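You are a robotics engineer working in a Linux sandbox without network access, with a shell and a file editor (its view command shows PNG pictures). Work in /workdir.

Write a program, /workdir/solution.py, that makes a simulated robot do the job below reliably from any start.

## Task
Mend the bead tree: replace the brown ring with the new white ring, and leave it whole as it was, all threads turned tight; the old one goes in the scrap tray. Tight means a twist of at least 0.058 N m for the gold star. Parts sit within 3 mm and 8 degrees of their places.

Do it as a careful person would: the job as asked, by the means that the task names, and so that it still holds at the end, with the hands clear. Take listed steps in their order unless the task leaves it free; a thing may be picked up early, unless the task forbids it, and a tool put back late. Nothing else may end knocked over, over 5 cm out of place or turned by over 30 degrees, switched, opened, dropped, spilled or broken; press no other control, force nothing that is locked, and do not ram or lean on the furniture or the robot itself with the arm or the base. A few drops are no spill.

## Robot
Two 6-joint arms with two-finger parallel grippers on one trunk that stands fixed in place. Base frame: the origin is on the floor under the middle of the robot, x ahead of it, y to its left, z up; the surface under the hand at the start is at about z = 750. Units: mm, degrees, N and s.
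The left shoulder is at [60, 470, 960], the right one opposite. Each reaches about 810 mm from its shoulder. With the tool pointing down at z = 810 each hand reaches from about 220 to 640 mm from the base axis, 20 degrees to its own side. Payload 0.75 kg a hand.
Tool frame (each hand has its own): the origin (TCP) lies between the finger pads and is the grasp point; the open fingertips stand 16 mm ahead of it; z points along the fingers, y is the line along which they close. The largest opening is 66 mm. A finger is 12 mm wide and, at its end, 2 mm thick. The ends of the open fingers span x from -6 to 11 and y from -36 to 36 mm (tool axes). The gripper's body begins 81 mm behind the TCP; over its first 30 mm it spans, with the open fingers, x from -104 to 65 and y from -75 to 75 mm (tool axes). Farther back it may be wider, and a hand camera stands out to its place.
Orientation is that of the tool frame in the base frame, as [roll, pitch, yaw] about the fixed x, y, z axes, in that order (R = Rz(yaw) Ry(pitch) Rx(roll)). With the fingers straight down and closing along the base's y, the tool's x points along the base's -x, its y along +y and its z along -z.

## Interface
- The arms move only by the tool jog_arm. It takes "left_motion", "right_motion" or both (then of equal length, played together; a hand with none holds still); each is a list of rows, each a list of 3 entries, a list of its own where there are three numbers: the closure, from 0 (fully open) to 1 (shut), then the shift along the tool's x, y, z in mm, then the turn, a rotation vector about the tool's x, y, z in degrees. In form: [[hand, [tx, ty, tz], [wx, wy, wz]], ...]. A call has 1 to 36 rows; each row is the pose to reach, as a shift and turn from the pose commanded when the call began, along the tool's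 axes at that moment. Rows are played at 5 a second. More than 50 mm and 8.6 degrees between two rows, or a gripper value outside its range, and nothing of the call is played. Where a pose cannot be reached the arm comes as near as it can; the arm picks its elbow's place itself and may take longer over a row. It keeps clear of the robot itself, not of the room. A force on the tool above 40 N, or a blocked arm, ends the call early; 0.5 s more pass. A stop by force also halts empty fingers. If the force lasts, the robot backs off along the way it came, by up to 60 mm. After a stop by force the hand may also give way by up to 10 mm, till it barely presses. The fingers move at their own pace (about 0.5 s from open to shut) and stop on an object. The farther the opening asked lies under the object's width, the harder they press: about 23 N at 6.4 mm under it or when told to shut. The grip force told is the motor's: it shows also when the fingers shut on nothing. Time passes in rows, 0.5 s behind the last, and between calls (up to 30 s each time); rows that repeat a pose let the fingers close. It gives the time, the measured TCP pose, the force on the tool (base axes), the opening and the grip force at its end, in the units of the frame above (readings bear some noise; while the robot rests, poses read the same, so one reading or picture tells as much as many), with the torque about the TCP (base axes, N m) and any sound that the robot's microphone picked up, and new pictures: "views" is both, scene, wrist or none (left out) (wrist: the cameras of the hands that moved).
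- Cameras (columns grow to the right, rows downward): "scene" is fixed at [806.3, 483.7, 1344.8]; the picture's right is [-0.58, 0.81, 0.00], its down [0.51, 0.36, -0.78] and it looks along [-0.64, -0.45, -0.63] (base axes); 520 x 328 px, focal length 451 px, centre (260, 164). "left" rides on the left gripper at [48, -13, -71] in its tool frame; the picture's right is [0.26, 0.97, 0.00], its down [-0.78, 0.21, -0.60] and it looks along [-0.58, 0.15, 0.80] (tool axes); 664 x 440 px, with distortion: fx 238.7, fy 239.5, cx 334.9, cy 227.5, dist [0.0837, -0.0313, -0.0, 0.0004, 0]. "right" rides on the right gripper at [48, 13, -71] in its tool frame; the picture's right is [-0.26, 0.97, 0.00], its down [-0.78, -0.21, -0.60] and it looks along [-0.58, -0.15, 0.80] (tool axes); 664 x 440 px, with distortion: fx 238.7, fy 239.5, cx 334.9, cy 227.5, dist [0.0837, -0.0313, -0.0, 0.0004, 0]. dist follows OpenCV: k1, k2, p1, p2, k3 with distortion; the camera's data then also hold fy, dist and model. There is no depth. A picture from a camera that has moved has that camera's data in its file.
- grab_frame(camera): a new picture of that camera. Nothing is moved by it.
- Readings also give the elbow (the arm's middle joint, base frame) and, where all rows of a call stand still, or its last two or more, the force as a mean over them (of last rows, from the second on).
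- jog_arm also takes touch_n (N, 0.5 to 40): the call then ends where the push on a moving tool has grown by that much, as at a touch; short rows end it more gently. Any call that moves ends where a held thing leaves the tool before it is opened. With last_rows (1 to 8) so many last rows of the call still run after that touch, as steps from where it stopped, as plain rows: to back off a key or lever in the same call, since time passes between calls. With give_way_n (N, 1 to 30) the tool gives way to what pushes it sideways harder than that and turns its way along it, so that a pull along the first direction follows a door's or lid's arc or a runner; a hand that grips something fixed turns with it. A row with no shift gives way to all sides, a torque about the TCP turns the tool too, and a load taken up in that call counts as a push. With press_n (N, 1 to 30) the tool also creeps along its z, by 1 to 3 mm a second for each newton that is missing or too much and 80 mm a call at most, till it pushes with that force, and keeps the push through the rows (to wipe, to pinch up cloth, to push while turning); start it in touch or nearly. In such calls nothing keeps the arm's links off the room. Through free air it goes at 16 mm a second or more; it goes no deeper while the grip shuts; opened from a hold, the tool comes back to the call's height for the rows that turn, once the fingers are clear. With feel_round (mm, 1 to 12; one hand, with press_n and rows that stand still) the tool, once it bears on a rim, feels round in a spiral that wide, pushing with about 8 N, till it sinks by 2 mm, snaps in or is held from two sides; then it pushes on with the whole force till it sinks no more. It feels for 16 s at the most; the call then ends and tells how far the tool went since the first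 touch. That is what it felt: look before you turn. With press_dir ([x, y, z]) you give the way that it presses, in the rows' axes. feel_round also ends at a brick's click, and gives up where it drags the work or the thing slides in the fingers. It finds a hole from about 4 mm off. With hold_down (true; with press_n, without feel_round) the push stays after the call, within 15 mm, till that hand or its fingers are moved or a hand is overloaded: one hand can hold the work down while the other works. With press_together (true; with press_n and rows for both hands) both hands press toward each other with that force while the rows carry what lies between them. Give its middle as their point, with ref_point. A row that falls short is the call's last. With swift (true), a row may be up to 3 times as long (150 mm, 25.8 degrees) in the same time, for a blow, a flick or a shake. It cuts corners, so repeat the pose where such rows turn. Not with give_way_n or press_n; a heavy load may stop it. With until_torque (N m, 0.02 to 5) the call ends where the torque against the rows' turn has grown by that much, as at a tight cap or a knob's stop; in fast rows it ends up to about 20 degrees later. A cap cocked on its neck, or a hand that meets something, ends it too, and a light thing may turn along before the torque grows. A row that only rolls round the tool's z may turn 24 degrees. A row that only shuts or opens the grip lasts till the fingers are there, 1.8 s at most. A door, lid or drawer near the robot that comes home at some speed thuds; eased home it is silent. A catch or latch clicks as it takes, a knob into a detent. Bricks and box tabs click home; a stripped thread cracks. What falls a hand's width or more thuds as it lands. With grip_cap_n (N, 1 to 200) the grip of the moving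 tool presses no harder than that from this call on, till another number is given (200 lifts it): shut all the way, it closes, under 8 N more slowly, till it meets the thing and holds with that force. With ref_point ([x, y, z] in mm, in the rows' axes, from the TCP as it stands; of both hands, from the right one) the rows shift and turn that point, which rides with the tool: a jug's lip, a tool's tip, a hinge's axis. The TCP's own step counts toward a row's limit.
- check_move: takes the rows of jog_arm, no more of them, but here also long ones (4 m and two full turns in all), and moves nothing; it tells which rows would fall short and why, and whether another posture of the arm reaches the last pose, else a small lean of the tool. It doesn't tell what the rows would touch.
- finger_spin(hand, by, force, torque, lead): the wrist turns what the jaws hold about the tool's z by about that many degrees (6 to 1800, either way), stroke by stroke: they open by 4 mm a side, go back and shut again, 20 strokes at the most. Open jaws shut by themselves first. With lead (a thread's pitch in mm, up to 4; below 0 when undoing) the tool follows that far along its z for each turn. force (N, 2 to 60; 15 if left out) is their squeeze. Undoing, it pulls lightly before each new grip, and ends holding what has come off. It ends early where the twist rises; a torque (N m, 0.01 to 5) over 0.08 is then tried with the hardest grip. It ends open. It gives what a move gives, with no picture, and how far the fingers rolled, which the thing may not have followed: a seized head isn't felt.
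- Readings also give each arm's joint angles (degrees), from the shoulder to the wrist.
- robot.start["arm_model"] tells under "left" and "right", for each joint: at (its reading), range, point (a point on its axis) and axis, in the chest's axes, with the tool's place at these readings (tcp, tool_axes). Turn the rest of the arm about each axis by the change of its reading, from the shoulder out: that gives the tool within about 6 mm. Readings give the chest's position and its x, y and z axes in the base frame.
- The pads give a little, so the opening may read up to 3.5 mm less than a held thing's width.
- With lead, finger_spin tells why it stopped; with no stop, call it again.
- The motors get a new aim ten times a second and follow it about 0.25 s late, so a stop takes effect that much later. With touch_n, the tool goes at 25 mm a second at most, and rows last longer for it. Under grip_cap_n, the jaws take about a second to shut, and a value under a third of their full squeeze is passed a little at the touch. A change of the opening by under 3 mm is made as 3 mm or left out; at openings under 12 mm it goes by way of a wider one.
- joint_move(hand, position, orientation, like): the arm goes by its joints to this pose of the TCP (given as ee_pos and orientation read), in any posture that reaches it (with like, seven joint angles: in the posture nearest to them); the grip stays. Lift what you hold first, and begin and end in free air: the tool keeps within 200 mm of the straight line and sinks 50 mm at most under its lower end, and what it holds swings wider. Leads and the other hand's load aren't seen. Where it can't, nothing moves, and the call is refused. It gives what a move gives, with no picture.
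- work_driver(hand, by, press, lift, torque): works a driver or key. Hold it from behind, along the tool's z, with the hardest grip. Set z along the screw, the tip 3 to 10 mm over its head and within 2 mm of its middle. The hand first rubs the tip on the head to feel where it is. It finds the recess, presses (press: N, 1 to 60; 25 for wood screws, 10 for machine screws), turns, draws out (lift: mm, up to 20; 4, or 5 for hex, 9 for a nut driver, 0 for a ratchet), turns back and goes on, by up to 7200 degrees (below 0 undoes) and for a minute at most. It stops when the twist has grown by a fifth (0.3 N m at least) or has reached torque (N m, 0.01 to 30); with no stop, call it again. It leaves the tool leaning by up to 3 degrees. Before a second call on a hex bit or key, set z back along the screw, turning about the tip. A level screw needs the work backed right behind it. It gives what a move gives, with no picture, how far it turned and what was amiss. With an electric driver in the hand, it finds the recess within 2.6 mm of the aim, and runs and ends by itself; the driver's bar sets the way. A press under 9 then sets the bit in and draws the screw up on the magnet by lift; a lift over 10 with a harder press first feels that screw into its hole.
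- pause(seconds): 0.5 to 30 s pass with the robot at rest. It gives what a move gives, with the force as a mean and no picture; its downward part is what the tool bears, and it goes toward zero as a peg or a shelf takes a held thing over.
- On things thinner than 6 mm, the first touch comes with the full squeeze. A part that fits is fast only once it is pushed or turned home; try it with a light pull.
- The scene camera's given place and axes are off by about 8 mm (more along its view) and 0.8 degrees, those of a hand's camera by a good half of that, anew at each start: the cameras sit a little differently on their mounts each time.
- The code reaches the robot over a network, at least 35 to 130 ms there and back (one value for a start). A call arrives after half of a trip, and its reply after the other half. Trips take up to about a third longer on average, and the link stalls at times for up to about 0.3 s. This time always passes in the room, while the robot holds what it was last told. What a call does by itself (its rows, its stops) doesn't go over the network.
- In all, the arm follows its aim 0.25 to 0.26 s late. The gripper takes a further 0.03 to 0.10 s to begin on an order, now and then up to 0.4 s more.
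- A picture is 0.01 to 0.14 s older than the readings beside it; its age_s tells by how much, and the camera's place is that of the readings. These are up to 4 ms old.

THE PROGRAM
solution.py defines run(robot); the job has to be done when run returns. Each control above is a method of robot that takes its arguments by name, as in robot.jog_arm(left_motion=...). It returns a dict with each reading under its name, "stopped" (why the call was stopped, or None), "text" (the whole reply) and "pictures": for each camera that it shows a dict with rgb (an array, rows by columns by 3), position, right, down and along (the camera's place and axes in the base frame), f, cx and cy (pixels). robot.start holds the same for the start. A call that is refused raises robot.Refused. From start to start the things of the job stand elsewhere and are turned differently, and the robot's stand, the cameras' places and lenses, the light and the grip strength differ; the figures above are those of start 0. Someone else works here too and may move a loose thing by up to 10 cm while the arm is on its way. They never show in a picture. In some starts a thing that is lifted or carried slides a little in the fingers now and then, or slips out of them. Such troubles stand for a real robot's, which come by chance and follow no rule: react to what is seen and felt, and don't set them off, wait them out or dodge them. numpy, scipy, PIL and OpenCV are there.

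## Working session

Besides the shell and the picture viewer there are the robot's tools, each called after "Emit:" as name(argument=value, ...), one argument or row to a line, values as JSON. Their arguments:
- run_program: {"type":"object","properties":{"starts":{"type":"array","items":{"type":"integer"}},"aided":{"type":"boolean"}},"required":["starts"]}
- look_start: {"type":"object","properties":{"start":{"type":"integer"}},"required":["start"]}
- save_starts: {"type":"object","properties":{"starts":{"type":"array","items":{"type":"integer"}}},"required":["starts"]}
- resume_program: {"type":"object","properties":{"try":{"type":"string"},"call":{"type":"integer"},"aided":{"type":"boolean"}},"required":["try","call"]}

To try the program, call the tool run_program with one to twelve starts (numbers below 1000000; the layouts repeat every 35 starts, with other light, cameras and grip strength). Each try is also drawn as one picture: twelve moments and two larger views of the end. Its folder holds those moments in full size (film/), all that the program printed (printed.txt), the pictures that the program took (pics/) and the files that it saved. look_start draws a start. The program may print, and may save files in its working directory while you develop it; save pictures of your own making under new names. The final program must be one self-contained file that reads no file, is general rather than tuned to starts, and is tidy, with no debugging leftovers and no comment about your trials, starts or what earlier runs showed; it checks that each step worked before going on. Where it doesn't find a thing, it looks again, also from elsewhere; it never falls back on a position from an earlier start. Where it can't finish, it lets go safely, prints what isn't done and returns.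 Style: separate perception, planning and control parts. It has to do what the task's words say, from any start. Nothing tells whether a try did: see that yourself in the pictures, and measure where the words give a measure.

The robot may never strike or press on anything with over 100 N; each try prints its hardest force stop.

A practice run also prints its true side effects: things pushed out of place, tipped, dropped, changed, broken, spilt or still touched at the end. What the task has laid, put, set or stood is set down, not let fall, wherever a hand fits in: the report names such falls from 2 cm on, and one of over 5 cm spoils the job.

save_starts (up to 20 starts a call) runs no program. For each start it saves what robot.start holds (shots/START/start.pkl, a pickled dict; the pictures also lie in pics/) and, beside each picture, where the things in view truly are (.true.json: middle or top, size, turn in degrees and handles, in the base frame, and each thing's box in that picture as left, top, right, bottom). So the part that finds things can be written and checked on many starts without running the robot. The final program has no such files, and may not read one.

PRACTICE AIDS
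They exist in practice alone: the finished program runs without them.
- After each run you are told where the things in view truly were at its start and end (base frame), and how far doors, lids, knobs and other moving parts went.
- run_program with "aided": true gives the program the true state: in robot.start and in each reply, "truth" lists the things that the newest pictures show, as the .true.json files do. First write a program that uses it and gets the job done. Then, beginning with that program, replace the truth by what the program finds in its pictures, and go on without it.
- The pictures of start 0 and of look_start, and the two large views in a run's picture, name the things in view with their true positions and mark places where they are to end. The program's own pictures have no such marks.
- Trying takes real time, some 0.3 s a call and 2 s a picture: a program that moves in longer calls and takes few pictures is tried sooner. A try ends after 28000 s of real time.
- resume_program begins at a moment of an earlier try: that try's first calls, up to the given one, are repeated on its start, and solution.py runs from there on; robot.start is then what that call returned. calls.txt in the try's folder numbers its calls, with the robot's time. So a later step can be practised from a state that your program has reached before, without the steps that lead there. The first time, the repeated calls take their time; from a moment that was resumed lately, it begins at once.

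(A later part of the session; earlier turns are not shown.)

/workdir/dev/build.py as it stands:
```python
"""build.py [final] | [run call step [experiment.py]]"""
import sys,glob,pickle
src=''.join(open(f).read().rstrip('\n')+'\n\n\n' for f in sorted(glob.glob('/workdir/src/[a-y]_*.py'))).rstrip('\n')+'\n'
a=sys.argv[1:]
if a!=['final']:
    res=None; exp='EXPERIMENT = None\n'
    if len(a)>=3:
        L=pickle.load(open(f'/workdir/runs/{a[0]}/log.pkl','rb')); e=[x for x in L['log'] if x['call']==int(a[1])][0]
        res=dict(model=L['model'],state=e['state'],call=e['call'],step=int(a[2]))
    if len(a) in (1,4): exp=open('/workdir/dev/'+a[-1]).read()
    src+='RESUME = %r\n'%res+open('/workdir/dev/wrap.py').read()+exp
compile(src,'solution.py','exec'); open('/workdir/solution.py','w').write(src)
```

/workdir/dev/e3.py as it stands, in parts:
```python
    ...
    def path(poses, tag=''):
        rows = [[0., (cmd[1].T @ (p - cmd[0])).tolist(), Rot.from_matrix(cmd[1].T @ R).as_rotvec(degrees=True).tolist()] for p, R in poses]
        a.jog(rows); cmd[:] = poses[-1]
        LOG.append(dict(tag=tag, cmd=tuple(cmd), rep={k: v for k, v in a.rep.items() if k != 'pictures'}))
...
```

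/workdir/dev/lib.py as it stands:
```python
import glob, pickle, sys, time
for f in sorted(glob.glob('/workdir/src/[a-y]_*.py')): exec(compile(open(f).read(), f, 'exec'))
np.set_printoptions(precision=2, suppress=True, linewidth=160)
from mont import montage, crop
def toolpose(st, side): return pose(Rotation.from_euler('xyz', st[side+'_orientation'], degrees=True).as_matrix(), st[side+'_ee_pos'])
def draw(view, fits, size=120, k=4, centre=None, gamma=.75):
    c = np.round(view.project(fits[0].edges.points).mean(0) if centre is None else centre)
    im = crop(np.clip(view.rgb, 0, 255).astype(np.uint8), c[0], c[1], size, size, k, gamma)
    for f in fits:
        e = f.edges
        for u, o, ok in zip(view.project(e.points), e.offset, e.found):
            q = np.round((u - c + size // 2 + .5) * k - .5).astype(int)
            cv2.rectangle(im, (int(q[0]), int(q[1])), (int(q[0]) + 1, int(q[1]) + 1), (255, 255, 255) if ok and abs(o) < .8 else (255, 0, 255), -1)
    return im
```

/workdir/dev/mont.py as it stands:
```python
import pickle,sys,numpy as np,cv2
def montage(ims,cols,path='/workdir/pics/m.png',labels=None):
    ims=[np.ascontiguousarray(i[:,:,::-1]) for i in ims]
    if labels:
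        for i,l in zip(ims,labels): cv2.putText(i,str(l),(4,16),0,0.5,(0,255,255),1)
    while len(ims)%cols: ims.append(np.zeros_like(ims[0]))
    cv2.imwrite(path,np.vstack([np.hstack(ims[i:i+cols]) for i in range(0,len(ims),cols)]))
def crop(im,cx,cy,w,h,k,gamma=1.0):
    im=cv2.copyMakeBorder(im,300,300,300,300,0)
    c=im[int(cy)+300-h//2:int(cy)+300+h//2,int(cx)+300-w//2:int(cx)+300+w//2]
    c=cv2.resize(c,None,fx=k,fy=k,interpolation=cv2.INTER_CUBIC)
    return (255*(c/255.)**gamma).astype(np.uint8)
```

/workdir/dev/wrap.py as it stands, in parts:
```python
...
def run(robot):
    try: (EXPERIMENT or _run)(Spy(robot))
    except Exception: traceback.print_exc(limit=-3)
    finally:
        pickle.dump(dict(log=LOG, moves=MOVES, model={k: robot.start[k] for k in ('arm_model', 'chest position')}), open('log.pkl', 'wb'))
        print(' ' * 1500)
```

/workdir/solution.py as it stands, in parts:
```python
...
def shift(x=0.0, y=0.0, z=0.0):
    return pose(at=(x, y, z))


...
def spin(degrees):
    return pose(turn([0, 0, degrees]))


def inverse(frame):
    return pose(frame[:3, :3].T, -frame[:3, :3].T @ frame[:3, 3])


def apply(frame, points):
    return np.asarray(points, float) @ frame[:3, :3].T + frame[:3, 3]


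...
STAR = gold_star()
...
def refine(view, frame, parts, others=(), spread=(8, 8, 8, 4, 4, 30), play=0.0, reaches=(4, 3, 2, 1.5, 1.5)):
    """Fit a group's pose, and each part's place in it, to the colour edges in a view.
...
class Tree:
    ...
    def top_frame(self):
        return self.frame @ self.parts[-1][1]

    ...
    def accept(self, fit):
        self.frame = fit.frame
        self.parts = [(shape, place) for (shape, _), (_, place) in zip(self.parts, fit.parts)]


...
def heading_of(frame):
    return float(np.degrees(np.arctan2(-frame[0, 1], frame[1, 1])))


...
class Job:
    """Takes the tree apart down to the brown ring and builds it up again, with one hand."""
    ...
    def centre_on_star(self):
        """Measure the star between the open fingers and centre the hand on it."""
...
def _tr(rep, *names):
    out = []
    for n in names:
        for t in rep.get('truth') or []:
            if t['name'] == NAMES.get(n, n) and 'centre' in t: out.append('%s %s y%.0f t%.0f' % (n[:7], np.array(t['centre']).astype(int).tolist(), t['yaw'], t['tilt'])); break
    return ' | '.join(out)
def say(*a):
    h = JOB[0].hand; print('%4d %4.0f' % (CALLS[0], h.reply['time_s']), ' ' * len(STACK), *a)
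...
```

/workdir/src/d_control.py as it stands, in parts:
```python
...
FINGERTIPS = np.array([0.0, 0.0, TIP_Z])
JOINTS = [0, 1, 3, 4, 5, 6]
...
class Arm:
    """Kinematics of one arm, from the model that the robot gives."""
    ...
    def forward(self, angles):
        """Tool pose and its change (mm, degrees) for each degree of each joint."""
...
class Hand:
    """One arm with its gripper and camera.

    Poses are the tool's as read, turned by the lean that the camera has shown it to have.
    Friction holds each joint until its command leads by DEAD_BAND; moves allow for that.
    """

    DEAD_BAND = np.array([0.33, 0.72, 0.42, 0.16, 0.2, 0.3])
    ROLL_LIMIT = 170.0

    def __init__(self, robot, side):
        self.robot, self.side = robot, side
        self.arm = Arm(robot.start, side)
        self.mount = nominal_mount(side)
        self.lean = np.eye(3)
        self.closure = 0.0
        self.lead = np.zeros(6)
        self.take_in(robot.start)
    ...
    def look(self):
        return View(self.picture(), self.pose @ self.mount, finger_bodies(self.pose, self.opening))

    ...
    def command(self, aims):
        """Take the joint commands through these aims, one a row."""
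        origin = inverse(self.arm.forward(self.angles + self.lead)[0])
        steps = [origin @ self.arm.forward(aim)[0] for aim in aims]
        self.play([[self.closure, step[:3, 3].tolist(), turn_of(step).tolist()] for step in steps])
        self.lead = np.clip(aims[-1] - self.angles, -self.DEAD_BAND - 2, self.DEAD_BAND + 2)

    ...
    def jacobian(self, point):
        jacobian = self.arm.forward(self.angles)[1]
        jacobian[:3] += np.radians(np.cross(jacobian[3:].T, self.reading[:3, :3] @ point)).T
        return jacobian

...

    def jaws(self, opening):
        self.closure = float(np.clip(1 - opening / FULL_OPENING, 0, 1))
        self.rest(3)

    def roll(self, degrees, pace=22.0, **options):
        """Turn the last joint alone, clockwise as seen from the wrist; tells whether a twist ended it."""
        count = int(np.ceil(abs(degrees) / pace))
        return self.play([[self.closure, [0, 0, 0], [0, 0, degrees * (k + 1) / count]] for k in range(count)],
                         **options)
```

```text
  23   26     ~ survey  0.70 [442.15  24.29 784.4 ] [0.27 0.01] 0.7 0.7 0.7 0.7 0.7 0.7
  23   26  survey True [442.63  24.31 784.47] lean [-0.71 -1.86 -0.01] off [ 0.29  0.01 -0.35  0.01  0.26  0.05 -0.04  0.   -0.16  0.01  0.   -0.03] black m [440, 20, 793] y-90 t0
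  23   26  RESULT left spare at star 4.6 lean pitch -1.7 roll 0.9 tree [442.63  24.31 784.47] large g [440, 20, 788] y-90 t0

start 20: the program ran to its end; ended at 23 s after 23 calls; force stops 0; side effects: none; picture: runs/015_start20/film.png
truly, at the start (base frame, mm): large green bead ring middle [490.0, 70.0, 788.0], turned -90.0 degrees; white ring middle [397.0, 172.0, 754.0], turned -37.0 degrees; red bead ring middle [490.0, 70.0, 806.0], turned -90.0 degrees; blue bead ring middle [490.0, 70.0, 815.0], turned -90.0 degrees; small green bead ring middle [490.0, 70.0, 824.0], turned -90.0 degrees; gold star middle [490.0, 70.0, 845.0], turned -90.0 degrees; brown ring middle [490.0, 70.0, 797.0], turned -90.0 degrees; scrap tray top [410.0, -80.0, 754.0], turned -90.0 degrees; scrap tray middle [410.0, -80.0, 760.0], turned -90.0 degrees; black marble plinth middle [490.0, 70.0, 793.0], turned -90.0 degrees; bead spoon middle [585.0, -20.0, 757.0], turned -85.0 degrees; big-eye needle middle [734.0, -67.0, 860.0], turned -120.0 degrees; bead sorting dish middle [620.0, 120.0, 763.0], turned -90.0 degrees; zip bag with fine gold chain middle [639.0, -258.0, 751.0], turned -90.0 degrees; pearl stringing needle middle [742.0, -61.0, 831.0], turned -120.0 degrees; zip bag with silver chain middle [697.0, -123.0, 752.0], turned -90.0 degrees
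truly, at the end (base frame, mm): large green bead ring middle [490.0, 70.0, 788.0], turned -90.0 degrees; white ring middle [397.0, 172.0, 754.0], turned -37.0 degrees; red bead ring middle [490.0, 70.0, 806.0], turned -90.0 degrees; blue bead ring middle [490.0, 70.0, 815.0], turned -90.0 degrees; small green bead ring middle [490.0, 70.0, 824.0], turned -90.0 degrees; gold star middle [490.0, 70.0, 845.0], turned -90.0 degrees; brown ring middle [490.0, 70.0, 797.0], turned -90.0 degrees; scrap tray top [410.0, -80.0, 754.0], turned -90.0 degrees; black marble plinth middle [490.0, 70.0, 793.0], turned -90.0 degrees; bead sorting dish middle [620.0, 120.0, 763.0], turned -90.0 degrees; bead spoon middle [585.0, -20.0, 757.0], turned -85.0 degrees; scrap tray middle [410.0, -80.0, 760.0], turned -90.0 degrees; steel weighing cup middle [660.0, 225.0, 770.0], turned -90.0 degrees; big-eye needle middle [734.0, -67.0, 860.0], turned -120.0 degrees; pearl stringing needle middle [742.0, -61.0, 831.0], turned -120.0 degrees; short darning needle middle [766.0, -15.0, 817.0], turned -120.0 degrees
truly, parts that move: tare key slides from 0 (shut) to 2 (open) mm: -0 at the start, -0 to -0 on the way, -0 at the end
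   0    0  prepare
  11   12   mount left [ 46.01 -10.16 -71.19]
  11   12   find_tree
  15   17       ~ survey  0.76 [492.59  69.03 783.57] [-2.58 -0.8 ] 0.8 0.8 0.7 0.8 0.8 0.7
  15   17    survey True [486.96  67.29 783.23] lean [-0.8   2.58  0.  ] off [-0.38  0.04 -0.7  -0.05  0.05  0.11 -0.02 -0.03  0.07  0.03  0.35 -0.03] black m [490, 70, 793] y-90 t0
  19   20       ~ survey  0.76 [487.24  66.69 783.78] [1.2 0.2] 0.8 0.7 0.7 0.8 0.8 0.8
  19   20    survey True [489.33  67.04 784.13] lean [-0.6   1.38 -0.  ] off [ 0.3   0.18 -0.38  0.08  0.33  0.09  0.13  0.05  0.08  0.02 -0.16 -0.15] black m [490, 70, 793] y-90 t0
  23   23     ~ survey  0.77 [488.98  67.91 784.13] [-0.05 -0.52] 0.8 0.8 0.7 0.8 0.8 0.8
  23   23  survey True [488.88  66.94 784.11] lean [-1.11  1.44 -0.01] off [ 0.25 -0.07 -0.33 -0.07  0.25 -0.01  0.12 -0.02  0.09  0.02 -0.14  0.06] black m [490, 70, 793] y-90 t0
  23   23  RESULT left spare at star 10.7 lean pitch 0.3 roll -1.8 tree [488.88  66.94 784.11] large g [490, 70, 788] y-90 t0

start 23: the program ran to its end; ended at 24 s after 23 calls; force stops 0; side effects: none; picture: runs/015_start23/film.png
truly, at the start (base frame, mm): large green bead ring middle [440.0, 20.0, 788.0], turned -90.0 degrees; white ring middle [444.0, 116.0, 754.0], turned -24.0 degrees; red bead ring middle [440.0, 20.0, 806.0], turned -90.0 degrees; blue bead ring middle [440.0, 20.0, 815.0], turned -90.0 degrees; small green bead ring middle [440.0, 20.0, 824.0], turned -90.0 degrees; gold star middle [440.0, 20.0, 845.0], turned -90.0 degrees; brown ring middle [440.0, 20.0, 797.0], turned -90.0 degrees; scrap tray top [360.0, -130.0, 754.0], turned -90.0 degrees; scrap tray middle [360.0, -130.0, 760.0], turned -90.0 degrees; black marble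 plinth middle [440.0, 20.0, 793.0], turned -90.0 degrees; tare key middle [544.0, 259.0, 768.0], slid to -0.0 (shut 0.0, open 2.0); bead sorting dish middle [570.0, 70.0, 763.0], turned -90.0 degrees; bead spoon middle [535.0, -70.0, 757.0], turned -85.0 degrees; steel weighing cup middle [610.0, 175.0, 770.0], turned -90.0 degrees; gram scale middle [598.0, 300.0, 761.0], turned -90.0 degrees; big-eye needle middle [684.0, -117.0, 860.0], turned -120.0 degrees
truly, at the end (base frame, mm): large green bead ring middle [440.0, 20.0, 788.0], turned -90.0 degrees; white ring middle [444.0, 116.0, 754.0], turned -24.0 degrees; red bead ring middle [440.0, 20.0, 806.0], turned -90.0 degrees; blue bead ring middle [440.0, 20.0, 815.0], turned -90.0 degrees; small green bead ring middle [440.0, 20.0, 824.0], turned -90.0 degrees; gold star middle [440.0, 20.0, 845.0], turned -90.0 degrees; brown ring middle [440.0, 20.0, 797.0], turned -90.0 degrees; scrap tray top [360.0, -130.0, 754.0], turned -90.0 degrees; black marble plinth middle [440.0, 20.0, 793.0], turned -90.0 degrees; bead sorting dish middle [570.0, 70.0, 763.0], turned -90.0 degrees; bead spoon middle [535.0, -70.0, 757.0], turned -85.0 degrees; scrap tray middle [360.0, -130.0, 760.0], turned -90.0 degrees; steel weighing cup middle [610.0, 175.0, 770.0], turned -90.0 degrees; tare key middle [544.0, 259.0, 768.0], slid to -0.0 (shut 0.0, open 2.0); pearl stringing needle middle [692.0, -111.0, 831.0], turned -120.0 degrees; short darning needle middle [716.0, -65.0, 817.0], turned -120.0 degrees
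truly, parts that move: tare key slides from 0 (shut) to 2 (open) mm: -0 at the start, -0 to -0 on the way, -0 at the end
   0    0  prepare
  11   13   mount left [ 42.11 -11.46 -64.74]
  11   13   find_tree
  15   17       ~ survey  0.78 [438.67  30.89 785.09] [ 2.27 -1.99] 0.8 0.8 0.8 0.8 0.8 0.8
  15   17    survey True [443.54  26.63 785.81] lean [-1.99 -2.28  0.  ] off [ 0.31  0.05 -0.35  0.08  0.24  0.    0.11  0.    0.1  -0.01 -0.15 -0.04] black m [440, 20, 793] y-90 t0
  19   20       ~ survey  0.74 [443.27  26.94 786.32] [ 0.11 -0.33] 0.8 0.7 0.7 0.8 0.8 0.7
  19   20    survey True [443.47  26.32 786.35] lean [-2.32 -2.38  0.  ] off [ 0.36 -0.15 -0.28 -0.11  0.28 -0.08  0.13 -0.02  0.13  0.06 -0.23  0.11] black m [440, 20, 793] y-90 t0
  23   24     ~ survey  0.76 [444.12  25.81 786.36] [-0.21  0.5 ] 0.8 0.7 0.7 0.8 0.7 0.8
  23   24  survey True [443.75  26.68 786.3 ] lean [-1.83 -2.17 -0.  ] off [ 0.28  0.14 -0.33  0.04  0.27  0.09  0.13  0.07  0.13  0.03 -0.17 -0.13] black m [440, 20, 793] y-90 t0
  23   24  RESULT left spare at star 1.7 lean pitch -2.8 roll 0.4 tree [443.75  26.68 786.3 ] large g [440, 20, 788] y-90 t0

start 24: the program ran to its end; ended at 25 s after 23 calls; force stops 0; side effects: none; picture: runs/015_start24/film.png
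truly, at the start (base frame, mm): large green bead ring middle [440.0, 20.0, 788.0], turned -90.0 degrees; white ring middle [353.0, 124.0, 754.0], turned 51.0 degrees; red bead ring middle [440.0, 20.0, 806.0], turned -90.0 degrees; blue bead ring middle [440.0, 20.0, 815.0], turned -90.0 degrees; small green bead ring middle [440.0, 20.0, 824.0], turned -90.0 degrees; gold star middle [440.0, 20.0, 845.0], turned -90.0 degrees; brown ring middle [440.0, 20.0, 797.0], turned -90.0 degrees; scrap tray top [360.0, -130.0, 754.0], turned -90.0 degrees; scrap tray middle [360.0, -130.0, 760.0], turned -90.0 degrees; black marble plinth middle [440.0, 20.0, 793.0], turned -90.0 degrees; bead spoon middle [535.0, -70.0, 757.0], turned -85.0 degrees; big-eye needle middle [684.0, -117.0, 860.0], turned -120.0 degrees; tare key middle [544.0, 259.0, 768.0], slid to -0.0 (shut 0.0, open 2.0); bead sorting dish middle [570.0, 70.0, 763.0], turned -90.0 degrees
truly, at the end (base frame, mm): large green bead ring middle [440.0, 20.0, 788.0], turned -90.0 degrees; white ring middle [353.0, 124.0, 754.0], turned 51.0 degrees; red bead ring middle [440.0, 20.0, 806.0], turned -90.0 degrees; blue bead ring middle [440.0, 20.0, 815.0], turned -90.0 degrees; small green bead ring middle [440.0, 20.0, 824.0], turned -90.0 degrees; gold star middle [440.0, 20.0, 845.0], turned -90.0 degrees; brown ring middle [440.0, 20.0, 797.0], turned -90.0 degrees; scrap tray top [360.0, -130.0, 754.0], turned -90.0 degrees; black marble plinth middle [440.0, 20.0, 793.0], turned -90.0 degrees; bead sorting dish middle [570.0, 70.0, 763.0], turned -90.0 degrees; bead spoon middle [535.0, -70.0, 757.0], turned -85.0 degrees; scrap tray middle [360.0, -130.0, 760.0], turned -90.0 degrees; steel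 weighing cup middle [610.0, 175.0, 770.0], turned -90.0 degrees; tare key middle [544.0, 259.0, 768.0], slid to -0.0 (shut 0.0, open 2.0); big-eye needle middle [684.0, -117.0, 860.0], turned -120.0 degrees; pearl stringing needle middle [692.0, -111.0, 831.0], turned -120.0 degrees
truly, parts that move: tare key slides from 0 (shut) to 2 (open) mm: -0 at the start, -0 to -0 on the way, -0 at the end; zip bag with fine gold chain mouth turns from -60 (shut) to 60 (open) degrees: -0 at the start, -0 to -0 on the way, -0 at the end
   0    0  prepare
  11   14   mount left [ 42.95 -17.55 -74.55]
  11   14   find_tree
  15   18       ~ survey  0.75 [438.62  30.09 784.95] [ 1.8  -1.18] 0.8 0.8 0.7 0.8 0.7 0.7
  15   18    survey True [442.6   27.47 785.47] lean [-1.18 -1.8   0.  ] off [-0.08  0.08 -0.55 -0.01  0.12  0.04  0.01  0.04  0.12 -0.01  0.14 -0.05] black m [440, 20, 793] y-90 t0
  19   21       ~ survey  0.77 [442.79  26.8  786.3 ] [0.38 0.12] 0.8 0.7 0.7 0.8 0.8 0.7
  19   21    survey True [443.47  27.01 786.4 ] lean [-1.07 -2.18 -0.01] off [ 0.07  0.15 -0.46 -0.    0.23  0.21  0.07  0.08  0.08  0.04  0.   -0.17] black m [440, 20, 793] y-90 t0
  23   25     ~ survey  0.77 [443.56  26.77 786.02] [ 0.07 -0.02] 0.8 0.8 0.7 0.8 0.8 0.7
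  23   25  survey True [443.67  26.73 786.04] lean [-1.09 -2.25 -0.01] off [ 0.14  0.08 -0.4  -0.04  0.28  0.09  0.08  0.03  0.06  0.02 -0.05 -0.07] black m [440, 20, 793] y-90 t0
  23   25  RESULT left spare at star 3.5 lean pitch -2.3 roll 1.0 tree [443.67  26.73 786.04] large g [440, 20, 788] y-90 t0

start 34: the program ran to its end; ended at 25 s after 23 calls; force stops 0; side effects: none; picture: runs/015_start34/film.png
truly, at the start (base frame, mm): large green bead ring middle [440.0, -30.0, 788.0], turned -90.0 degrees; white ring middle [416.0, 88.0, 754.0], turned 37.0 degrees; red bead ring middle [440.0, -30.0, 806.0], turned -90.0 degrees; blue bead ring middle [440.0, -30.0, 815.0], turned -90.0 degrees; small green bead ring middle [440.0, -30.0, 824.0], turned -90.0 degrees; gold star middle [440.0, -30.0, 845.0], turned -90.0 degrees; brown ring middle [440.0, -30.0, 797.0], turned -90.0 degrees; scrap tray top [360.0, -180.0, 754.0], turned -90.0 degrees; black marble plinth middle [440.0, -30.0, 793.0], turned -90.0 degrees; tare key middle [544.0, 209.0, 768.0], slid to -0.0 (shut 0.0, open 2.0); bead sorting dish middle [570.0, 20.0, 763.0], turned -90.0 degrees; steel weighing cup middle [610.0, 125.0, 770.0], turned -90.0 degrees; scrap tray middle [360.0, -180.0, 760.0], turned -90.0 degrees; bead spoon middle [535.0, -120.0, 757.0], turned -85.0 degrees; gram scale middle [598.0, 250.0, 761.0], turned -90.0 degrees; big-eye needle middle [684.0, -167.0, 860.0], turned -120.0 degrees
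truly, at the end (base frame, mm): large green bead ring middle [440.0, -30.0, 788.0], turned -90.0 degrees; white ring middle [416.0, 88.0, 754.0], turned 37.0 degrees; red bead ring middle [440.0, -30.0, 806.0], turned -90.0 degrees; blue bead ring middle [440.0, -30.0, 815.0], turned -90.0 degrees; small green bead ring middle [440.0, -30.0, 824.0], turned -90.0 degrees; gold star middle [440.0, -30.0, 845.0], turned -90.0 degrees; brown ring middle [440.0, -30.0, 797.0], turned -90.0 degrees; scrap tray top [360.0, -180.0, 754.0], turned -90.0 degrees; black marble plinth middle [440.0, -30.0, 793.0], turned -90.0 degrees; bead sorting dish middle [570.0, 20.0, 763.0], turned -90.0 degrees; bead spoon middle [535.0, -120.0, 757.0], turned -85.0 degrees; scrap tray middle [360.0, -180.0, 760.0], turned -90.0 degrees; steel weighing cup middle [610.0, 125.0, 770.0], turned -90.0 degrees; big-eye needle middle [684.0, -167.0, 860.0], turned -120.0 degrees; tare key middle [544.0, 209.0, 768.0], slid to -0.0 (shut 0.0, open 2.0); pearl stringing needle middle [692.0, -161.0, 831.0], turned -120.0 degrees
truly, parts that move: tare key slides from 0 (shut) to 2 (open) mm: -0 at the start, -0 to -0 on the way, -0 at the end
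   0    0  prepare
  11   15   mount right [ 52.24  16.98 -78.04]
  11   15   find_tree
  15   19       ~ survey  0.71 [439.21 -27.53 785.53] [ 0.75 -1.37] 0.7 0.7 0.7 0.7 0.8 0.6
  15   19    survey True [440.92 -30.67 785.81] lean [-1.37 -0.75  0.  ] off [-0.03  0.09 -0.45  0.04  0.15  0.04 -0.02  0.01  0.01 -0.02  0.12 -0.06] black m [440, -30, 793] y-90 t0
  19   22       ~ survey  0.75 [439.64 -32.33 786.65] [ 0.75 -0.17] 0.8 0.8 0.7 0.8 0.8 0.7
  19   22    survey True [440.97 -32.64 786.86] lean [-1.55 -1.49 -0.01] off [ 0.23 -0.16 -0.38 -0.09  0.3  -0.06  0.02 -0.02 -0.05 -0.05 -0.04  0.14] black m [440, -30, 793] y-90 t0
  23   25     ~ survey  0.75 [440.59 -33.2  786.84] [0.11 0.31] 0.8 0.8 0.7 0.7 0.8 0.8
  23   25  survey True [440.78 -32.65 786.88] lean [-1.24 -1.6  -0.01] off [ 0.25 -0.07 -0.34 -0.1   0.3  -0.07  0.07 -0.02  0.   -0.06 -0.11  0.11] black m [440, -30, 793] y-90 t0
  23   25  RESULT right spare at star 17.0 lean pitch -0.1 roll -2.0 tree [440.78 -32.65 786.88] large g [440, -30, 788] y-90 t0

start 69: the program ran to its end; ended at 25 s after 23 calls; force stops 0; side effects: none; picture: runs/015_start69/film.png
truly, at the start (base frame, mm): large green bead ring middle [440.0, -30.0, 788.0], turned -90.0 degrees; white ring middle [416.0, 88.0, 754.0], turned 37.0 degrees; red bead ring middle [440.0, -30.0, 806.0], turned -90.0 degrees; blue bead ring middle [440.0, -30.0, 815.0], turned -90.0 degrees; small green bead ring middle [440.0, -30.0, 824.0], turned -90.0 degrees; gold star middle [440.0, -30.0, 845.0], turned -90.0 degrees; brown ring middle [440.0, -30.0, 797.0], turned -90.0 degrees; scrap tray top [360.0, -180.0, 754.0], turned -90.0 degrees; black marble plinth middle [440.0, -30.0, 793.0], turned -90.0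 degrees; tare key middle [544.0, 209.0, 768.0], slid to -0.0 (shut 0.0, open 2.0); scrap tray middle [360.0, -180.0, 760.0], turned -90.0 degrees; bead sorting dish middle [570.0, 20.0, 763.0], turned -90.0 degrees; steel weighing cup middle [610.0, 125.0, 770.0], turned -90.0 degrees; gram scale middle [598.0, 250.0, 761.0], turned -90.0 degrees; bead spoon middle [535.0, -120.0, 757.0], turned -85.0 degrees; big-eye needle middle [684.0, -167.0, 860.0], turned -120.0 degrees
truly, at the end (base frame, mm): large green bead ring middle [440.0, -30.0, 788.0], turned -90.0 degrees; white ring middle [416.0, 88.0, 754.0], turned 37.0 degrees; red bead ring middle [440.0, -30.0, 806.0], turned -90.0 degrees; blue bead ring middle [440.0, -30.0, 815.0], turned -90.0 degrees; small green bead ring middle [440.0, -30.0, 824.0], turned -90.0 degrees; gold star middle [440.0, -30.0, 845.0], turned -90.0 degrees; brown ring middle [440.0, -30.0, 797.0], turned -90.0 degrees; scrap tray top [360.0, -180.0, 754.0], turned -90.0 degrees; black marble plinth middle [440.0, -30.0, 793.0], turned -90.0 degrees; bead sorting dish middle [570.0, 20.0, 763.0], turned -90.0 degrees; bead spoon middle [535.0, -120.0, 757.0], turned -85.0 degrees; scrap tray middle [360.0, -180.0, 760.0], turned -90.0 degrees; big-eye needle middle [684.0, -167.0, 860.0], turned -120.0 degrees; tare key middle [544.0, 209.0, 768.0], slid to -0.0 (shut 0.0, open 2.0); pearl stringing needle middle [692.0, -161.0, 831.0], turned -120.0 degrees; short darning needle middle [716.0, -115.0, 817.0], turned -120.0 degrees
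truly, parts that move: tare key slides from 0 (shut) to 2 (open) mm: -0 at the start, -0 to -0 on the way, -0 at the end; zip bag with fine gold chain mouth turns from -60 (shut) to 60 (open) degrees: -0 at the start, -0 to -0 on the way, -0 at the end
   0    0  prepare
  11   15   mount right [ 55.    10.74 -68.61]
  11   15   find_tree
  15   19       ~ survey  0.80 [437.69 -29.52 786.46] [ 0.58 -1.11] 0.8 0.9 0.8 0.8 0.8 0.8
  15   19    survey True [438.99 -32.   786.74] lean [-1.11 -0.58  0.  ] off [-0.08 -0.1  -0.44 -0.09  0.32 -0.04  0.15 -0.11  0.22 -0.14 -0.06  0.17] black m [440, -30, 793] y-90 t0
  19   22       ~ survey  0.81 [439.21 -32.29 787.01] [0.74 0.08] 0.8 0.8 0.8 0.8 0.8 0.9
  19   22    survey True [440.51 -32.15 787.22] lean [-1.03 -1.33 -0.01] off [ 0.22  0.04 -0.26 -0.06  0.44  0.02  0.13 -0.02  0.18 -0.05 -0.26  0.02] black m [440, -30, 793] y-90 t0
  23   25     ~ survey  0.80 [440.53 -31.9  786.95] [-0.2  -0.06] 0.8 0.8 0.7 0.8 0.9 0.9
  23   25  survey True [440.17 -32.01 786.9 ] lean [-1.1  -1.13 -0.01] off [ 0.17  0.01 -0.31 -0.05  0.4  -0.03  0.16 -0.05  0.23 -0.04 -0.24  0.06] black m [440, -30, 793] y-90 t0
  23   25  RESULT right spare at star 17.6 lean pitch 0.1 roll -1.6 tree [440.17 -32.01 786.9 ] large g [440, -30, 788] y-90 t0
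```

```bash
cd /workdir && python3 - <<'E'
import pickle,glob,numpy as np
np.set_printoptions(precision=1,suppress=True,linewidth=200)
rows=[]
for f in sorted(glob.glob('runs/015_*/log.pkl')):
    L=pickle.load(open(f,'rb'))
    for m in L['moves']:
        rows.append((m['q'][3],np.linalg.norm(m['f']),f[9:16],m['call']))
rows.sort()
for lo,hi in ((0,18),(18,22),(22,26),(26,30),(30,35),(35,45),(45,60),(60,130)):
    v=np.array([r[1] for r in rows if lo<=r[0]<hi])
    if len(v): print(lo,hi,len(v),np.percentile(v,[10,50,90,100]))
E
head -c 1500 runs/014_start15/calls.txt | head -5; grep -o "hardest.*" -r runs/014_start15/printed.txt | head
```

```text
26 30 4 [21.8 23.7 24.9 25.3]
30 35 43 [ 7.9 17.4 24.8 27.7]
35 45 44 [ 5.1 15.3 25.1 26.2]
45 60 13 [16.7 19.1 20.7 21.3]
60 130 64 [ 2.   7.2  9.5 11.1]
1 2.8 s jog_arm
2 5.1 s jog_arm
3 5.2 s grab_frame
4 5.3 s grab_frame
5 5.4 s grab_frame
```

```bash
cd /workdir && cat > /tmp/a.py <<'E'
import sys; sys.path.insert(0,'/workdir/dev')
from lib import *
for f in sorted(glob.glob('/workdir/runs/015_*/log.pkl')):
    L=pickle.load(open(f,'rb')); side=L['log'][-1]['state']['side']; a=Arm(L['model'],side)
    T=[]
    for m in L['moves']:
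        if m['call'] in (7,12,14,17,21):
            J=a.forward(np.array(m['q'])[JOINTS])[1]
            T.append((J[:3].T*180/np.pi/1000)@m['f']+J[3:].T@m['tq'])
    print(f[18:26],np.median(abs(np.array(T)),0), T[2])
E
python3 /tmp/a.py
```

```text
start10/ [0.16 1.95 4.26 0.08 3.4  0.11] [-0.2   2.81  4.84 -0.05  4.44  0.09]
start11/ [0.25 2.61 4.78 0.07 3.93 0.13] [-0.4   3.12  5.32 -0.12  4.86 -0.13]
start13/ [0.31 2.29 4.55 0.17 3.52 0.13] [-0.78  2.55  4.68 -0.22  4.54 -0.12]
start16/ [0.46 0.93 0.47 0.14 0.95 0.11] [-0.2  -0.41  0.47 -0.16  0.9  -0.06]
start2/l [0.37 2.4  4.44 0.06 4.05 0.14] [-0.71  2.45  4.44 -0.2   4.05 -0.14]
start20/ [0.21 2.08 5.05 0.12 4.48 0.12] [-0.5   3.13  5.05 -0.13  4.48 -0.13]
start23/ [0.15 1.93 4.15 0.11 3.37 0.1 ] [ 0.02  2.52  4.92 -0.02  4.36  0.1 ]
start24/ [0.25 1.01 2.41 0.05 2.49 0.17] [0.25 1.01 2.41 0.24 2.28 0.18]
start34/ [0.08 2.02 3.77 0.06 3.21 0.12] [-0.08 -1.69 -2.02  0.01 -1.42 -0.13]
start69/ [0.16 2.74 5.33 0.04 4.42 0.11] [-0.16  3.22  5.33 -0.02  4.86 -0.14]
start7/l [0.19 1.99 5.05 0.06 4.59 0.15] [-0.25  3.18  5.05 -0.05  4.63 -0.15]
start9/l [0.14 1.27 2.07 0.06 2.35 0.1 ] [-0.14  2.1   4.26 -0.05  4.27  0.14]
```

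```bash
cd /workdir && cat > /tmp/a.py <<'E'
import sys; sys.path.insert(0,'/workdir/dev')
from lib import *
for f in sorted(glob.glob('/workdir/runs/015_*/log.pkl'))[:2]:
    L=pickle.load(open(f,'rb')); side=L['log'][-1]['state']['side']; a=Arm(L['model'],side)
    for m in L['moves']:
        q=np.array(m['q'])[JOINTS]; J=a.forward(q)[1]
        print(m['call'],q.round(0),np.array(m['f']),np.array(m['tq']),(J[:3].T*180/np.pi/1000)@m['f'], J[3:].T@m['tq'])
E
python3 /tmp/a.py; cat dev/an_fric2.py
```

```text
1 [ 20. -16. 111.   1.  85.  20.] [ 7.1 -3.8  3.1] [0.11 0.09 0.14] [ 0.31 -0.22 -2.72  0.25 -1.59 -0.  ] [-0.14  0.12  0.12 -0.06  0.12  0.14]
2 [ 20. -16. 111.   1.  85.  20.] [ 5.5 -3.8  2.5] [ 0.   -0.04  0.12] [ 0.47 -0.18 -2.2   0.35 -1.29 -0.  ] [-0.12 -0.04 -0.04 -0.   -0.04  0.12]
6 [40. 11. 96.  0. 74. 40.] [-7.3  6.6 -1.9] [ 0.02  0.11 -0.11] [-0.13  0.8   3.36 -0.06  1.96  0.  ] [ 0.11  0.1   0.1   0.02  0.1  -0.11]
7 [40. 11. 96.  0. 74. 40.] [-0.9  1.5 -2.7] [-0.13 -0.07 -0.07] [-0.23  1.09  1.24 -0.11  0.33  0.  ] [ 0.07 -0.14 -0.14  0.03 -0.14 -0.07]
9 [40. 11. 96.  0. 74. 40.] [-1.9 -0.2 -1.4] [-0.02 -0.03  0.09] [ 0.55  0.57  0.78  0.26  0.26 -0.  ] [-0.09 -0.04 -0.04  0.02 -0.04  0.09]
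11 [40. 11. 96.  0. 74. 40.] [-1.5  0.2 -1.1] [-0.03 -0.07  0.06] [ 0.33  0.45  0.68  0.16  0.25 -0.  ] [-0.06 -0.07 -0.07 -0.   -0.07  0.06]
12 [44. 38. 45.  0. 98. 44.] [-12.3  12.1  -5. ] [-0.05  0.   -0.11] [-0.15  1.98  4.3  -0.06  3.44  0.  ] [ 0.11 -0.03 -0.03  0.05 -0.03 -0.11]
14 [43. 54. 33. -0. 94. 43.] [-15.5  14.8  -2.8] [0.11 0.11 0.09] [-0.11  2.66  4.68 -0.03  4.28  0.  ] [-0.09  0.16  0.16 -0.01  0.16  0.09]
16 [43. 54. 30. -0. 95. 43.] [-15.6  15.   -2.8] [-0.07 -0.08  0.05] [-0.16  2.55  4.54 -0.05  4.32  0.  ] [-0.05 -0.11 -0.11 -0.01 -0.11  0.05]
17 [44. 54. 38. -0. 89. 44.] [ 17.7 -16.6   0.7] [ 0.08  0.08 -0.12] [-0.19 -2.36 -5.27 -0.07 -4.84 -0.  ] [ 0.12  0.11  0.11 -0.01  0.11 -0.12]
18 [44. 54. 38. -0. 89. 44.] [ 4.4 -3.8  2.2] [0.   0.14 0.01] [-0.18 -1.73 -1.87 -0.07 -1.15 -0.  ] [-0.01  0.1   0.1   0.1   0.1   0.01]
20 [44. 54. 36.  0. 91. 44.] [-3.1  3.1 -4.1] [-0.02 -0.15  0.03] [-0.04  2.68  2.1  -0.01  0.86  0.  ] [-0.03 -0.12 -0.12 -0.09 -0.12  0.03]
21 [44. 54. 35.  0. 90. 44.] [ 6.8 -8.4  0.3] [0.13 0.   0.12] [ 0.81 -0.9  -2.19  0.28 -2.14 -0.  ] [-0.12  0.09  0.09 -0.1   0.09  0.12]
22 [44. 54. 35.  0. 90. 44.] [ 4.1 -4.8  3.3] [0.04 0.11 0.05] [ 0.38 -2.34 -2.23  0.13 -1.26 -0.  ] [-0.05  0.11  0.11  0.05  0.11  0.05]
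1 [ 20. -15. 110.   1.  85.  20.] [ 6.6 -4.   3.8] [0.09 0.12 0.14] [ 0.42 -0.44 -2.83  0.32 -1.51 -0.  ] [-0.14  0.14  0.14 -0.03  0.14  0.14]
2 [ 20. -16. 110.   1.  85.  20.] [ 6.5 -3.5  1.9] [-0.04  0.16  0.12] [ 0.29  0.06 -2.21  0.23 -1.46 -0.  ] [-0.12  0.14  0.14  0.1   0.14  0.12]
6 [28. 12. 95.  1. 74. 28.] [-8.4  6.8 -2.4] [-0.02  0.18 -0.08] [-0.81  1.06  3.75 -0.4   2.11  0.  ] [ 0.08  0.15  0.15  0.07  0.15 -0.08]
7 [28. 12. 95.  1. 74. 28.] [-4.3  1.8 -2.1] [-0.01 -0.13 -0.06] [0.19 0.89 1.94 0.08 0.92 0.  ] [ 0.06 -0.12 -0.12 -0.07 -0.12 -0.06]
9 [28. 12. 95.  1. 74. 28.] [-4.7  2.8 -3.5] [ 0.03 -0.17 -0.08] [-0.08  1.46  2.57 -0.06  1.08  0.  ] [ 0.08 -0.14 -0.14 -0.13 -0.13 -0.08]
11 [28. 12. 95.  1. 74. 28.] [-0.6  1.3 -1.7] [ 0.13  0.08 -0.02] [-0.35  0.7   0.81 -0.17  0.22  0.  ] [ 0.02  0.13  0.13 -0.08  0.13 -0.02]
12 [35. 39. 43.  0. 99. 35.] [-15.9  12.2  -7.2] [-0.09 -0.01 -0.13] [-0.4   3.01  5.25 -0.15  3.99  0.  ] [ 0.13 -0.06 -0.06  0.09 -0.06 -0.13]
14 [36. 54. 32. -0. 93. 36.] [-18.7  14.6  -3.1] [ 0.03  0.13 -0.13] [-0.53  2.99  5.2  -0.18  4.74  0.  ] [ 0.13  0.12  0.12  0.06  0.12 -0.13]
16 [36. 54. 33. -0. 93. 36.] [ 8.1 -5.6  0.6] [-0.09  0.02  0.  ] [-0.11 -0.85 -1.96 -0.04 -1.97 -0.  ] [ 0.   -0.04 -0.04  0.08 -0.04  0.  ]
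17 [37. 55. 34. -2. 90. 37.] [-6.2  5.4  1.5] [ 0.01  0.09 -0.16] [-0.36 -0.31  1.13 -0.12  1.63  0.  ] [ 0.16  0.08  0.08  0.05  0.07 -0.16]
18 [37. 55. 35. -2. 90. 37.] [ 14.9 -11.8   0.9] [-0.14 -0.08 -0.01] [ 0.32 -1.88 -4.    0.06 -3.8  -0.  ] [ 0.01 -0.15 -0.15  0.06 -0.15 -0.  ]
20 [37. 55. 35. -2. 90. 37.] [ 14.4 -10.2  -0.1] [-0.04 -0.12  0.04] [-0.25 -1.24 -3.48 -0.13 -3.52 -0.  ] [-0.04 -0.12 -0.12 -0.04 -0.12  0.04]
21 [37. 55. 34. -2. 92. 37.] [-18.   12.7  -1.9] [ 0.07 -0.08  0.13] [0.29 2.63 4.8  0.15 4.4  0.  ] [-0.13 -0.02 -0.02 -0.11 -0.02  0.13]
22 [37. 55. 34. -2. 91. 37.] [ 17.2 -14.2   1.1] [ 0.02  0.18 -0.01] [ 0.68 -2.21 -4.66  0.19 -4.45 -0.  ] [ 0.01  0.16  0.16  0.09  0.16 -0.01]
from geo import *
exec(open('kin.py').read())
J6=[0,1,3,4,5,6]; DOWN=np.diag([-1.,1,-1])
L=pickle.load(open(f'/workdir/runs/005_start1/log.pkl','rb')); st=L[-1]; kin=Kin(st,'left'); L=L[:-1]
R0,p0=toolpose(st,'left'); E=R0@DOWN.T
qj=np.array([np.array(l['rep']['left_joint angles'])[J6] for l in L])
qc=np.array([kin.ik(p0+E@(l['cmd'][0]-p0),E@l['cmd'][1],q) for l,q in zip(L,qj)])
qr=np.array([kin.ik(*toolpose(l['rep'],'left')[::-1],q) for l,q in zip(L,qj)])
tau=np.array([kin.fk(q)[2].T@np.r_[np.array(l['rep']['left_ft_force'])*180/np.pi/1000,l['rep']['left_wrist_torque']] for l,q in zip(L,qj)])
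h=len(L)//2
for sl in (slice(2,h-1),slice(h+2,2*h-1)):
    e=(qc-qr)[sl]; print('max',e.max(0),'min',e.min(0))
    for j in range(6):
        k=np.polyfit(e[:,j],tau[sl,j],1); print(j,'tau/deg',k,'res',np.std(np.polyval(k,e[:,j])-tau[sl,j]).round(3))
for i in list(range(0,72)): print(i,qc[i]-qc[1],qr[i]-qc[1],qc[i]-qr[i],tau[i])
```

```bash
cd /workdir && grep -v '~' runs/014_start1/printed.txt | cut -c1-170 | sed -n '1,26p'; grep -v '~' runs/014_start1/printed.txt | cut -c1-170 | sed -n '/crown/,$p' | head -30; python3 -c "
import pickle
for r in ('014_start1','014_start15'):
    L=pickle.load(open(f'runs/{r}/log.pkl','rb'))['log']; print([(e['call'],e['tag'][-22:]) for e in L if e['call']<62][-6:])"
```

```text
   0    0  prepare
  11   13   mount left [ 47.95 -10.96 -70.25]
  11   13   find_tree
  15   17    survey True [391.79  75.39 782.87] lean [-1.81 -0.79  0.  ] off [-0.15  0.04 -0.52 -0.11  0.12  0.04  0.04 -0.01  0.2  -0.09  0.11  0.05] black m [390, 70, 7
  19   20    survey True [392.82  76.1  783.58] lean [-1.58 -1.31 -0.01] off [ 0.17  0.17 -0.34  0.04  0.26  0.06  0.08  0.06  0.24 -0.03 -0.15 -0.11] black m [390, 70, 7
  19   20  set_aside:gold star
  21   24   spot [312.   172.   745.08]
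  21   24   unscrew
  24   27    survey True [392.75  75.98 783.91] lean [-1.57 -1.34 -0.01] off [ 0.14  0.16 -0.39 -0.02  0.26  0.13  0.04  0.03  0.18 -0.02 -0.08 -0.1 ] black m [390, 70, 7
  28   32    survey True [392.72  76.47 783.7 ] lean [-1.02 -1.37 -0.02] off [ 0.08  0.28 -0.01  0.48  0.08 -0.2   0.01 -0.14 -0.01 -0.3  -0.05 -0.04] black m [390, 70, 7
  37   39    star [-0.16  0.11 41.45] tree [392.8   76.27 783.94] hd -0 q6 -40 gold st [390, 70, 845] y-90 t0 | black m [390, 70, 793] y-90 t0
  54   56    star [-0.27  0.2  41.89] tree [392.35  77.12 783.69] hd 2 q6 -42 gold st [389, 71, 846] y89 t0 | black m [389, 71, 793] y-88 t0
  68   70    star [-0.61  0.26 42.25] tree [393.6   78.06 783.95] hd 3 q6 -44 gold st [391, 72, 846] y-93 t0 | black m [391, 72, 793] y-87 t0
  85   86    star [-0.67  0.27 42.77] tree [392.62  79.72 784.01] hd 3 q6 -45 gold st [390, 73, 846] y86 t0 | black m [390, 73, 793] y-87 t0
  93   96    star [ 0.24  0.39 43.46] tree [391.14  82.65 784.18] hd 4 q6 -47 gold st [388, 76, 847] y-96 t0 | black m [388, 76, 793] y-86 t0
 103  107    star [ 0.5   0.49 43.78] tree [390.09  84.74 784.28] hd 4 q6 -49 gold st [388, 79, 847] y82 t0 | black m [388, 79, 793] y-86 t0
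 109  115    star [ 0.22  0.64 44.22] tree [389.26  84.9  783.68] hd 5 q6 -49 gold st [387, 79, 847] y-99 t0 | black m [387, 79, 793] y-85 t0
 120  128    star [ 0.04  0.62 44.74] tree [389.23  84.84 784.04] hd 4 q6 -50 gold st [386, 79, 848] y81 t0 | black m [386, 79, 793] y-85 t0
 127  137    star [ 0.    0.84 45.18] tree [389.06  84.9  783.86] hd 4 q6 -51 gold st [386, 79, 848] y-100 t0 | black m [386, 79, 793] y-85 t0
 135  147    star [-0.3   0.85 45.7 ] tree [388.78  85.26 784.04] hd 4 q6 -52 gold st [386, 79, 848] y79 t0 | black m [386, 79, 793] y-86 t0
 146  159    star [ 0.15  0.94 46.23] tree [387.7   86.37 783.98] hd 4 q6 -54 gold st [385, 80, 849] y-102 t0 | black m [385, 80, 793] y-86 t0
 153  169    star [ 0.71  0.84 47.03] tree [384.97  88.06 783.81] hd 3 q6 -55 gold st [383, 82, 849] y76 t0 | black m [383, 82, 793] y-87 t0
 161  178    star [ 0.12  0.98 47.65] tree [385.02  88.9  783.79] hd 2 q6 -56 gold st [382, 83, 849] y-105 t0 | black m [382, 83, 793] y-87 t0
 174  192    star [ 0.17  1.21 47.48] tree [384.74  89.31 783.96] hd 2 q6 -57 gold st [382, 83, 850] y74 t0 | black m [382, 83, 793] y-87 t0
 177  197    grip 5.5 [-1.36  0.   32.66] gold st [382, 85, 850] y-107 t1
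 179  199    track [383.26  91.71 784.27] rel [-0.69  0.93  9.01] held [-0.24 -0.15 33.32] [-1.43  0.18]
 563  586  crown
 567  588   survey True [383.31  94.19 784.35] lean [-1.42 -1.61 -0.02] off [-0.12  0.18 -0.97 -0.14  0.29 -0.1   0.68 -0.    0.18 -0.03] black m [380, 88, 793] y-87 t0
 567  588   lift_from_table:gold star
 588  611    grip 5.5 [-1.5   0.   32.85] gold st [313, 165, 767] y-106 t0
 590  612   thread_on
 593  618    track [382.44  93.56 783.51] rel [ 1.02  1.56 19.77] held [-0.88 -0.44 32.41] [0.25 1.23]
 595  620    track [382.37  93.53 784.64] rel [-0.82 -1.18  7.1 ] held [ 0.74 -1.14 30.95] [-1.32  2.24]
 599  622    track [382.45  93.78 784.15] rel [-1.03  1.37  2.14] held [ 0.52 -0.31 31.02] [-0.85  0.4 ]
 605  626    track [385.57  94.05 783.63] rel [-2.35 -0.7  -0.11] held [ 0.47 -0.57 31.57] [-1.05  1.25]
 608  629    track [385.18  94.68 783.04] rel [ 1.29 -0.54  7.97] held [ 0.16 -0.42 31.88] [-0.99  1.03]
 612  631    track [384.79  94.54 783.44] rel [-0.48  0.49  2.22] held [ 0.19 -0.78 32.14] [-1.38  1.85]
 618  635    track [385.6   95.59 784.1 ] rel [-1.48 -0.89 -1.11] held [ 0.62 -0.41 32.61] [-1.46  1.15]



--------------------------------------------------------------------------------------------------------------------------------------------------------------------------
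[(21, 'de:gold star/free_spot'), (24, 'ar/unscrew/survey_tree'), (28, 'ar/unscrew/survey_tree'), (30, 'unscrew/centre_on_star'), (42, 'unscrew/centre_on_star'), (59, 'unscrew/centre_on_star')]
[(33, '/find_tree/survey_tree'), (37, '/find_tree/survey_tree'), (39, 'de:gold star/free_spot'), (42, 'ar/unscrew/survey_tree'), (46, 'ar/unscrew/survey_tree'), (48, 'unscrew/centre_on_star')]
```

```bash
cd /workdir && python3 - <<'E'
p='src/d_control.py'; s=open(p).read()
s=s.replace("""    ROLL_LIMIT = 170.0
""","""    STIFFNESS = np.array([2.4, 2.6, 2.1, 0.65, 0.65, 0.43])       # N m for each degree of lead
    ROLL_LIMIT = 170.0
""")
s=s.replace("""    def jaws(self, opening):""","""    def bear_down(self, force):
        \"\"\"Press straight down on what the fingers hold, each joint led by its share of the load.\"\"\"
        lead = -force * np.degrees(self.jacobian(FINGERTIPS)[2]) / 1000 / self.STIFFNESS
        lead[1] += np.sign(lead[1]) * self.DEAD_BAND[1]
        self.command([self.angles + share * lead for share in (0.35, 0.7, 1.0)])

    def jaws(self, opening):""")
s=s.replace("np.clip(aims[-1] - self.angles, -self.DEAD_BAND - 2, self.DEAD_BAND + 2)","np.clip(aims[-1] - self.angles, -self.DEAD_BAND - 4, self.DEAD_BAND + 4)")
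open(p,'w').write(s)
E
cat > dev/exp.py <<'E'
def EXPERIMENT(robot):
    j = Job(robot); h = j.hand; tree = j.tree
    def where(label):
        v = h.look(); fit = refine(v, tree.frame, tree.model, (), (4, 4, 1.5, 0, 0, 5), [(0,0,0.7,10) if s is STAR else (0,0,0,3) for s,_ in tree.model]); tree.accept(fit)
        say(label, 'tree', tree.at, 'in tool', apply(inverse(h.pose), tree.top_frame[:3,3]), 'hd %.1f' % heading_of(tree.frame), 'm %.2f' % fit.match, _tr(h.reply, 'gold star', 'black marble plinth'))
    j.centre_on_star()
    where('start')
    for stroke in range(6):
        h.jaws(0); q0 = h.angles.copy()
        h.bear_down(8); say('  press dq', h.angles - q0, 'lead', h.lead, 'F', h.reply['left_ft_force'], h.reply['left_wrist_torque'])
        h.roll(-180); say('  roll  dq', h.angles - q0, 'F', h.reply['left_ft_force'], h.reply['left_wrist_torque'])
        q1 = q0.copy(); q1[5] = h.angles[5]
        h.command([q1, q1]); say('  relax dq', h.angles - q0)
        tree.parts[-1] = STAR, shift(z=0.37) @ tree.parts[-1][1] @ spin(180)
        h.closure = 1 - 40 / 66; h.command([q1] * 3)
        h.roll(180)
        where('stroke')
E
python3 dev/build.py 014_start15 48 1 exp.py && sed -i "s/print(' ' \* 1500)/pass/" solution.py
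```

```text
(no output)
```

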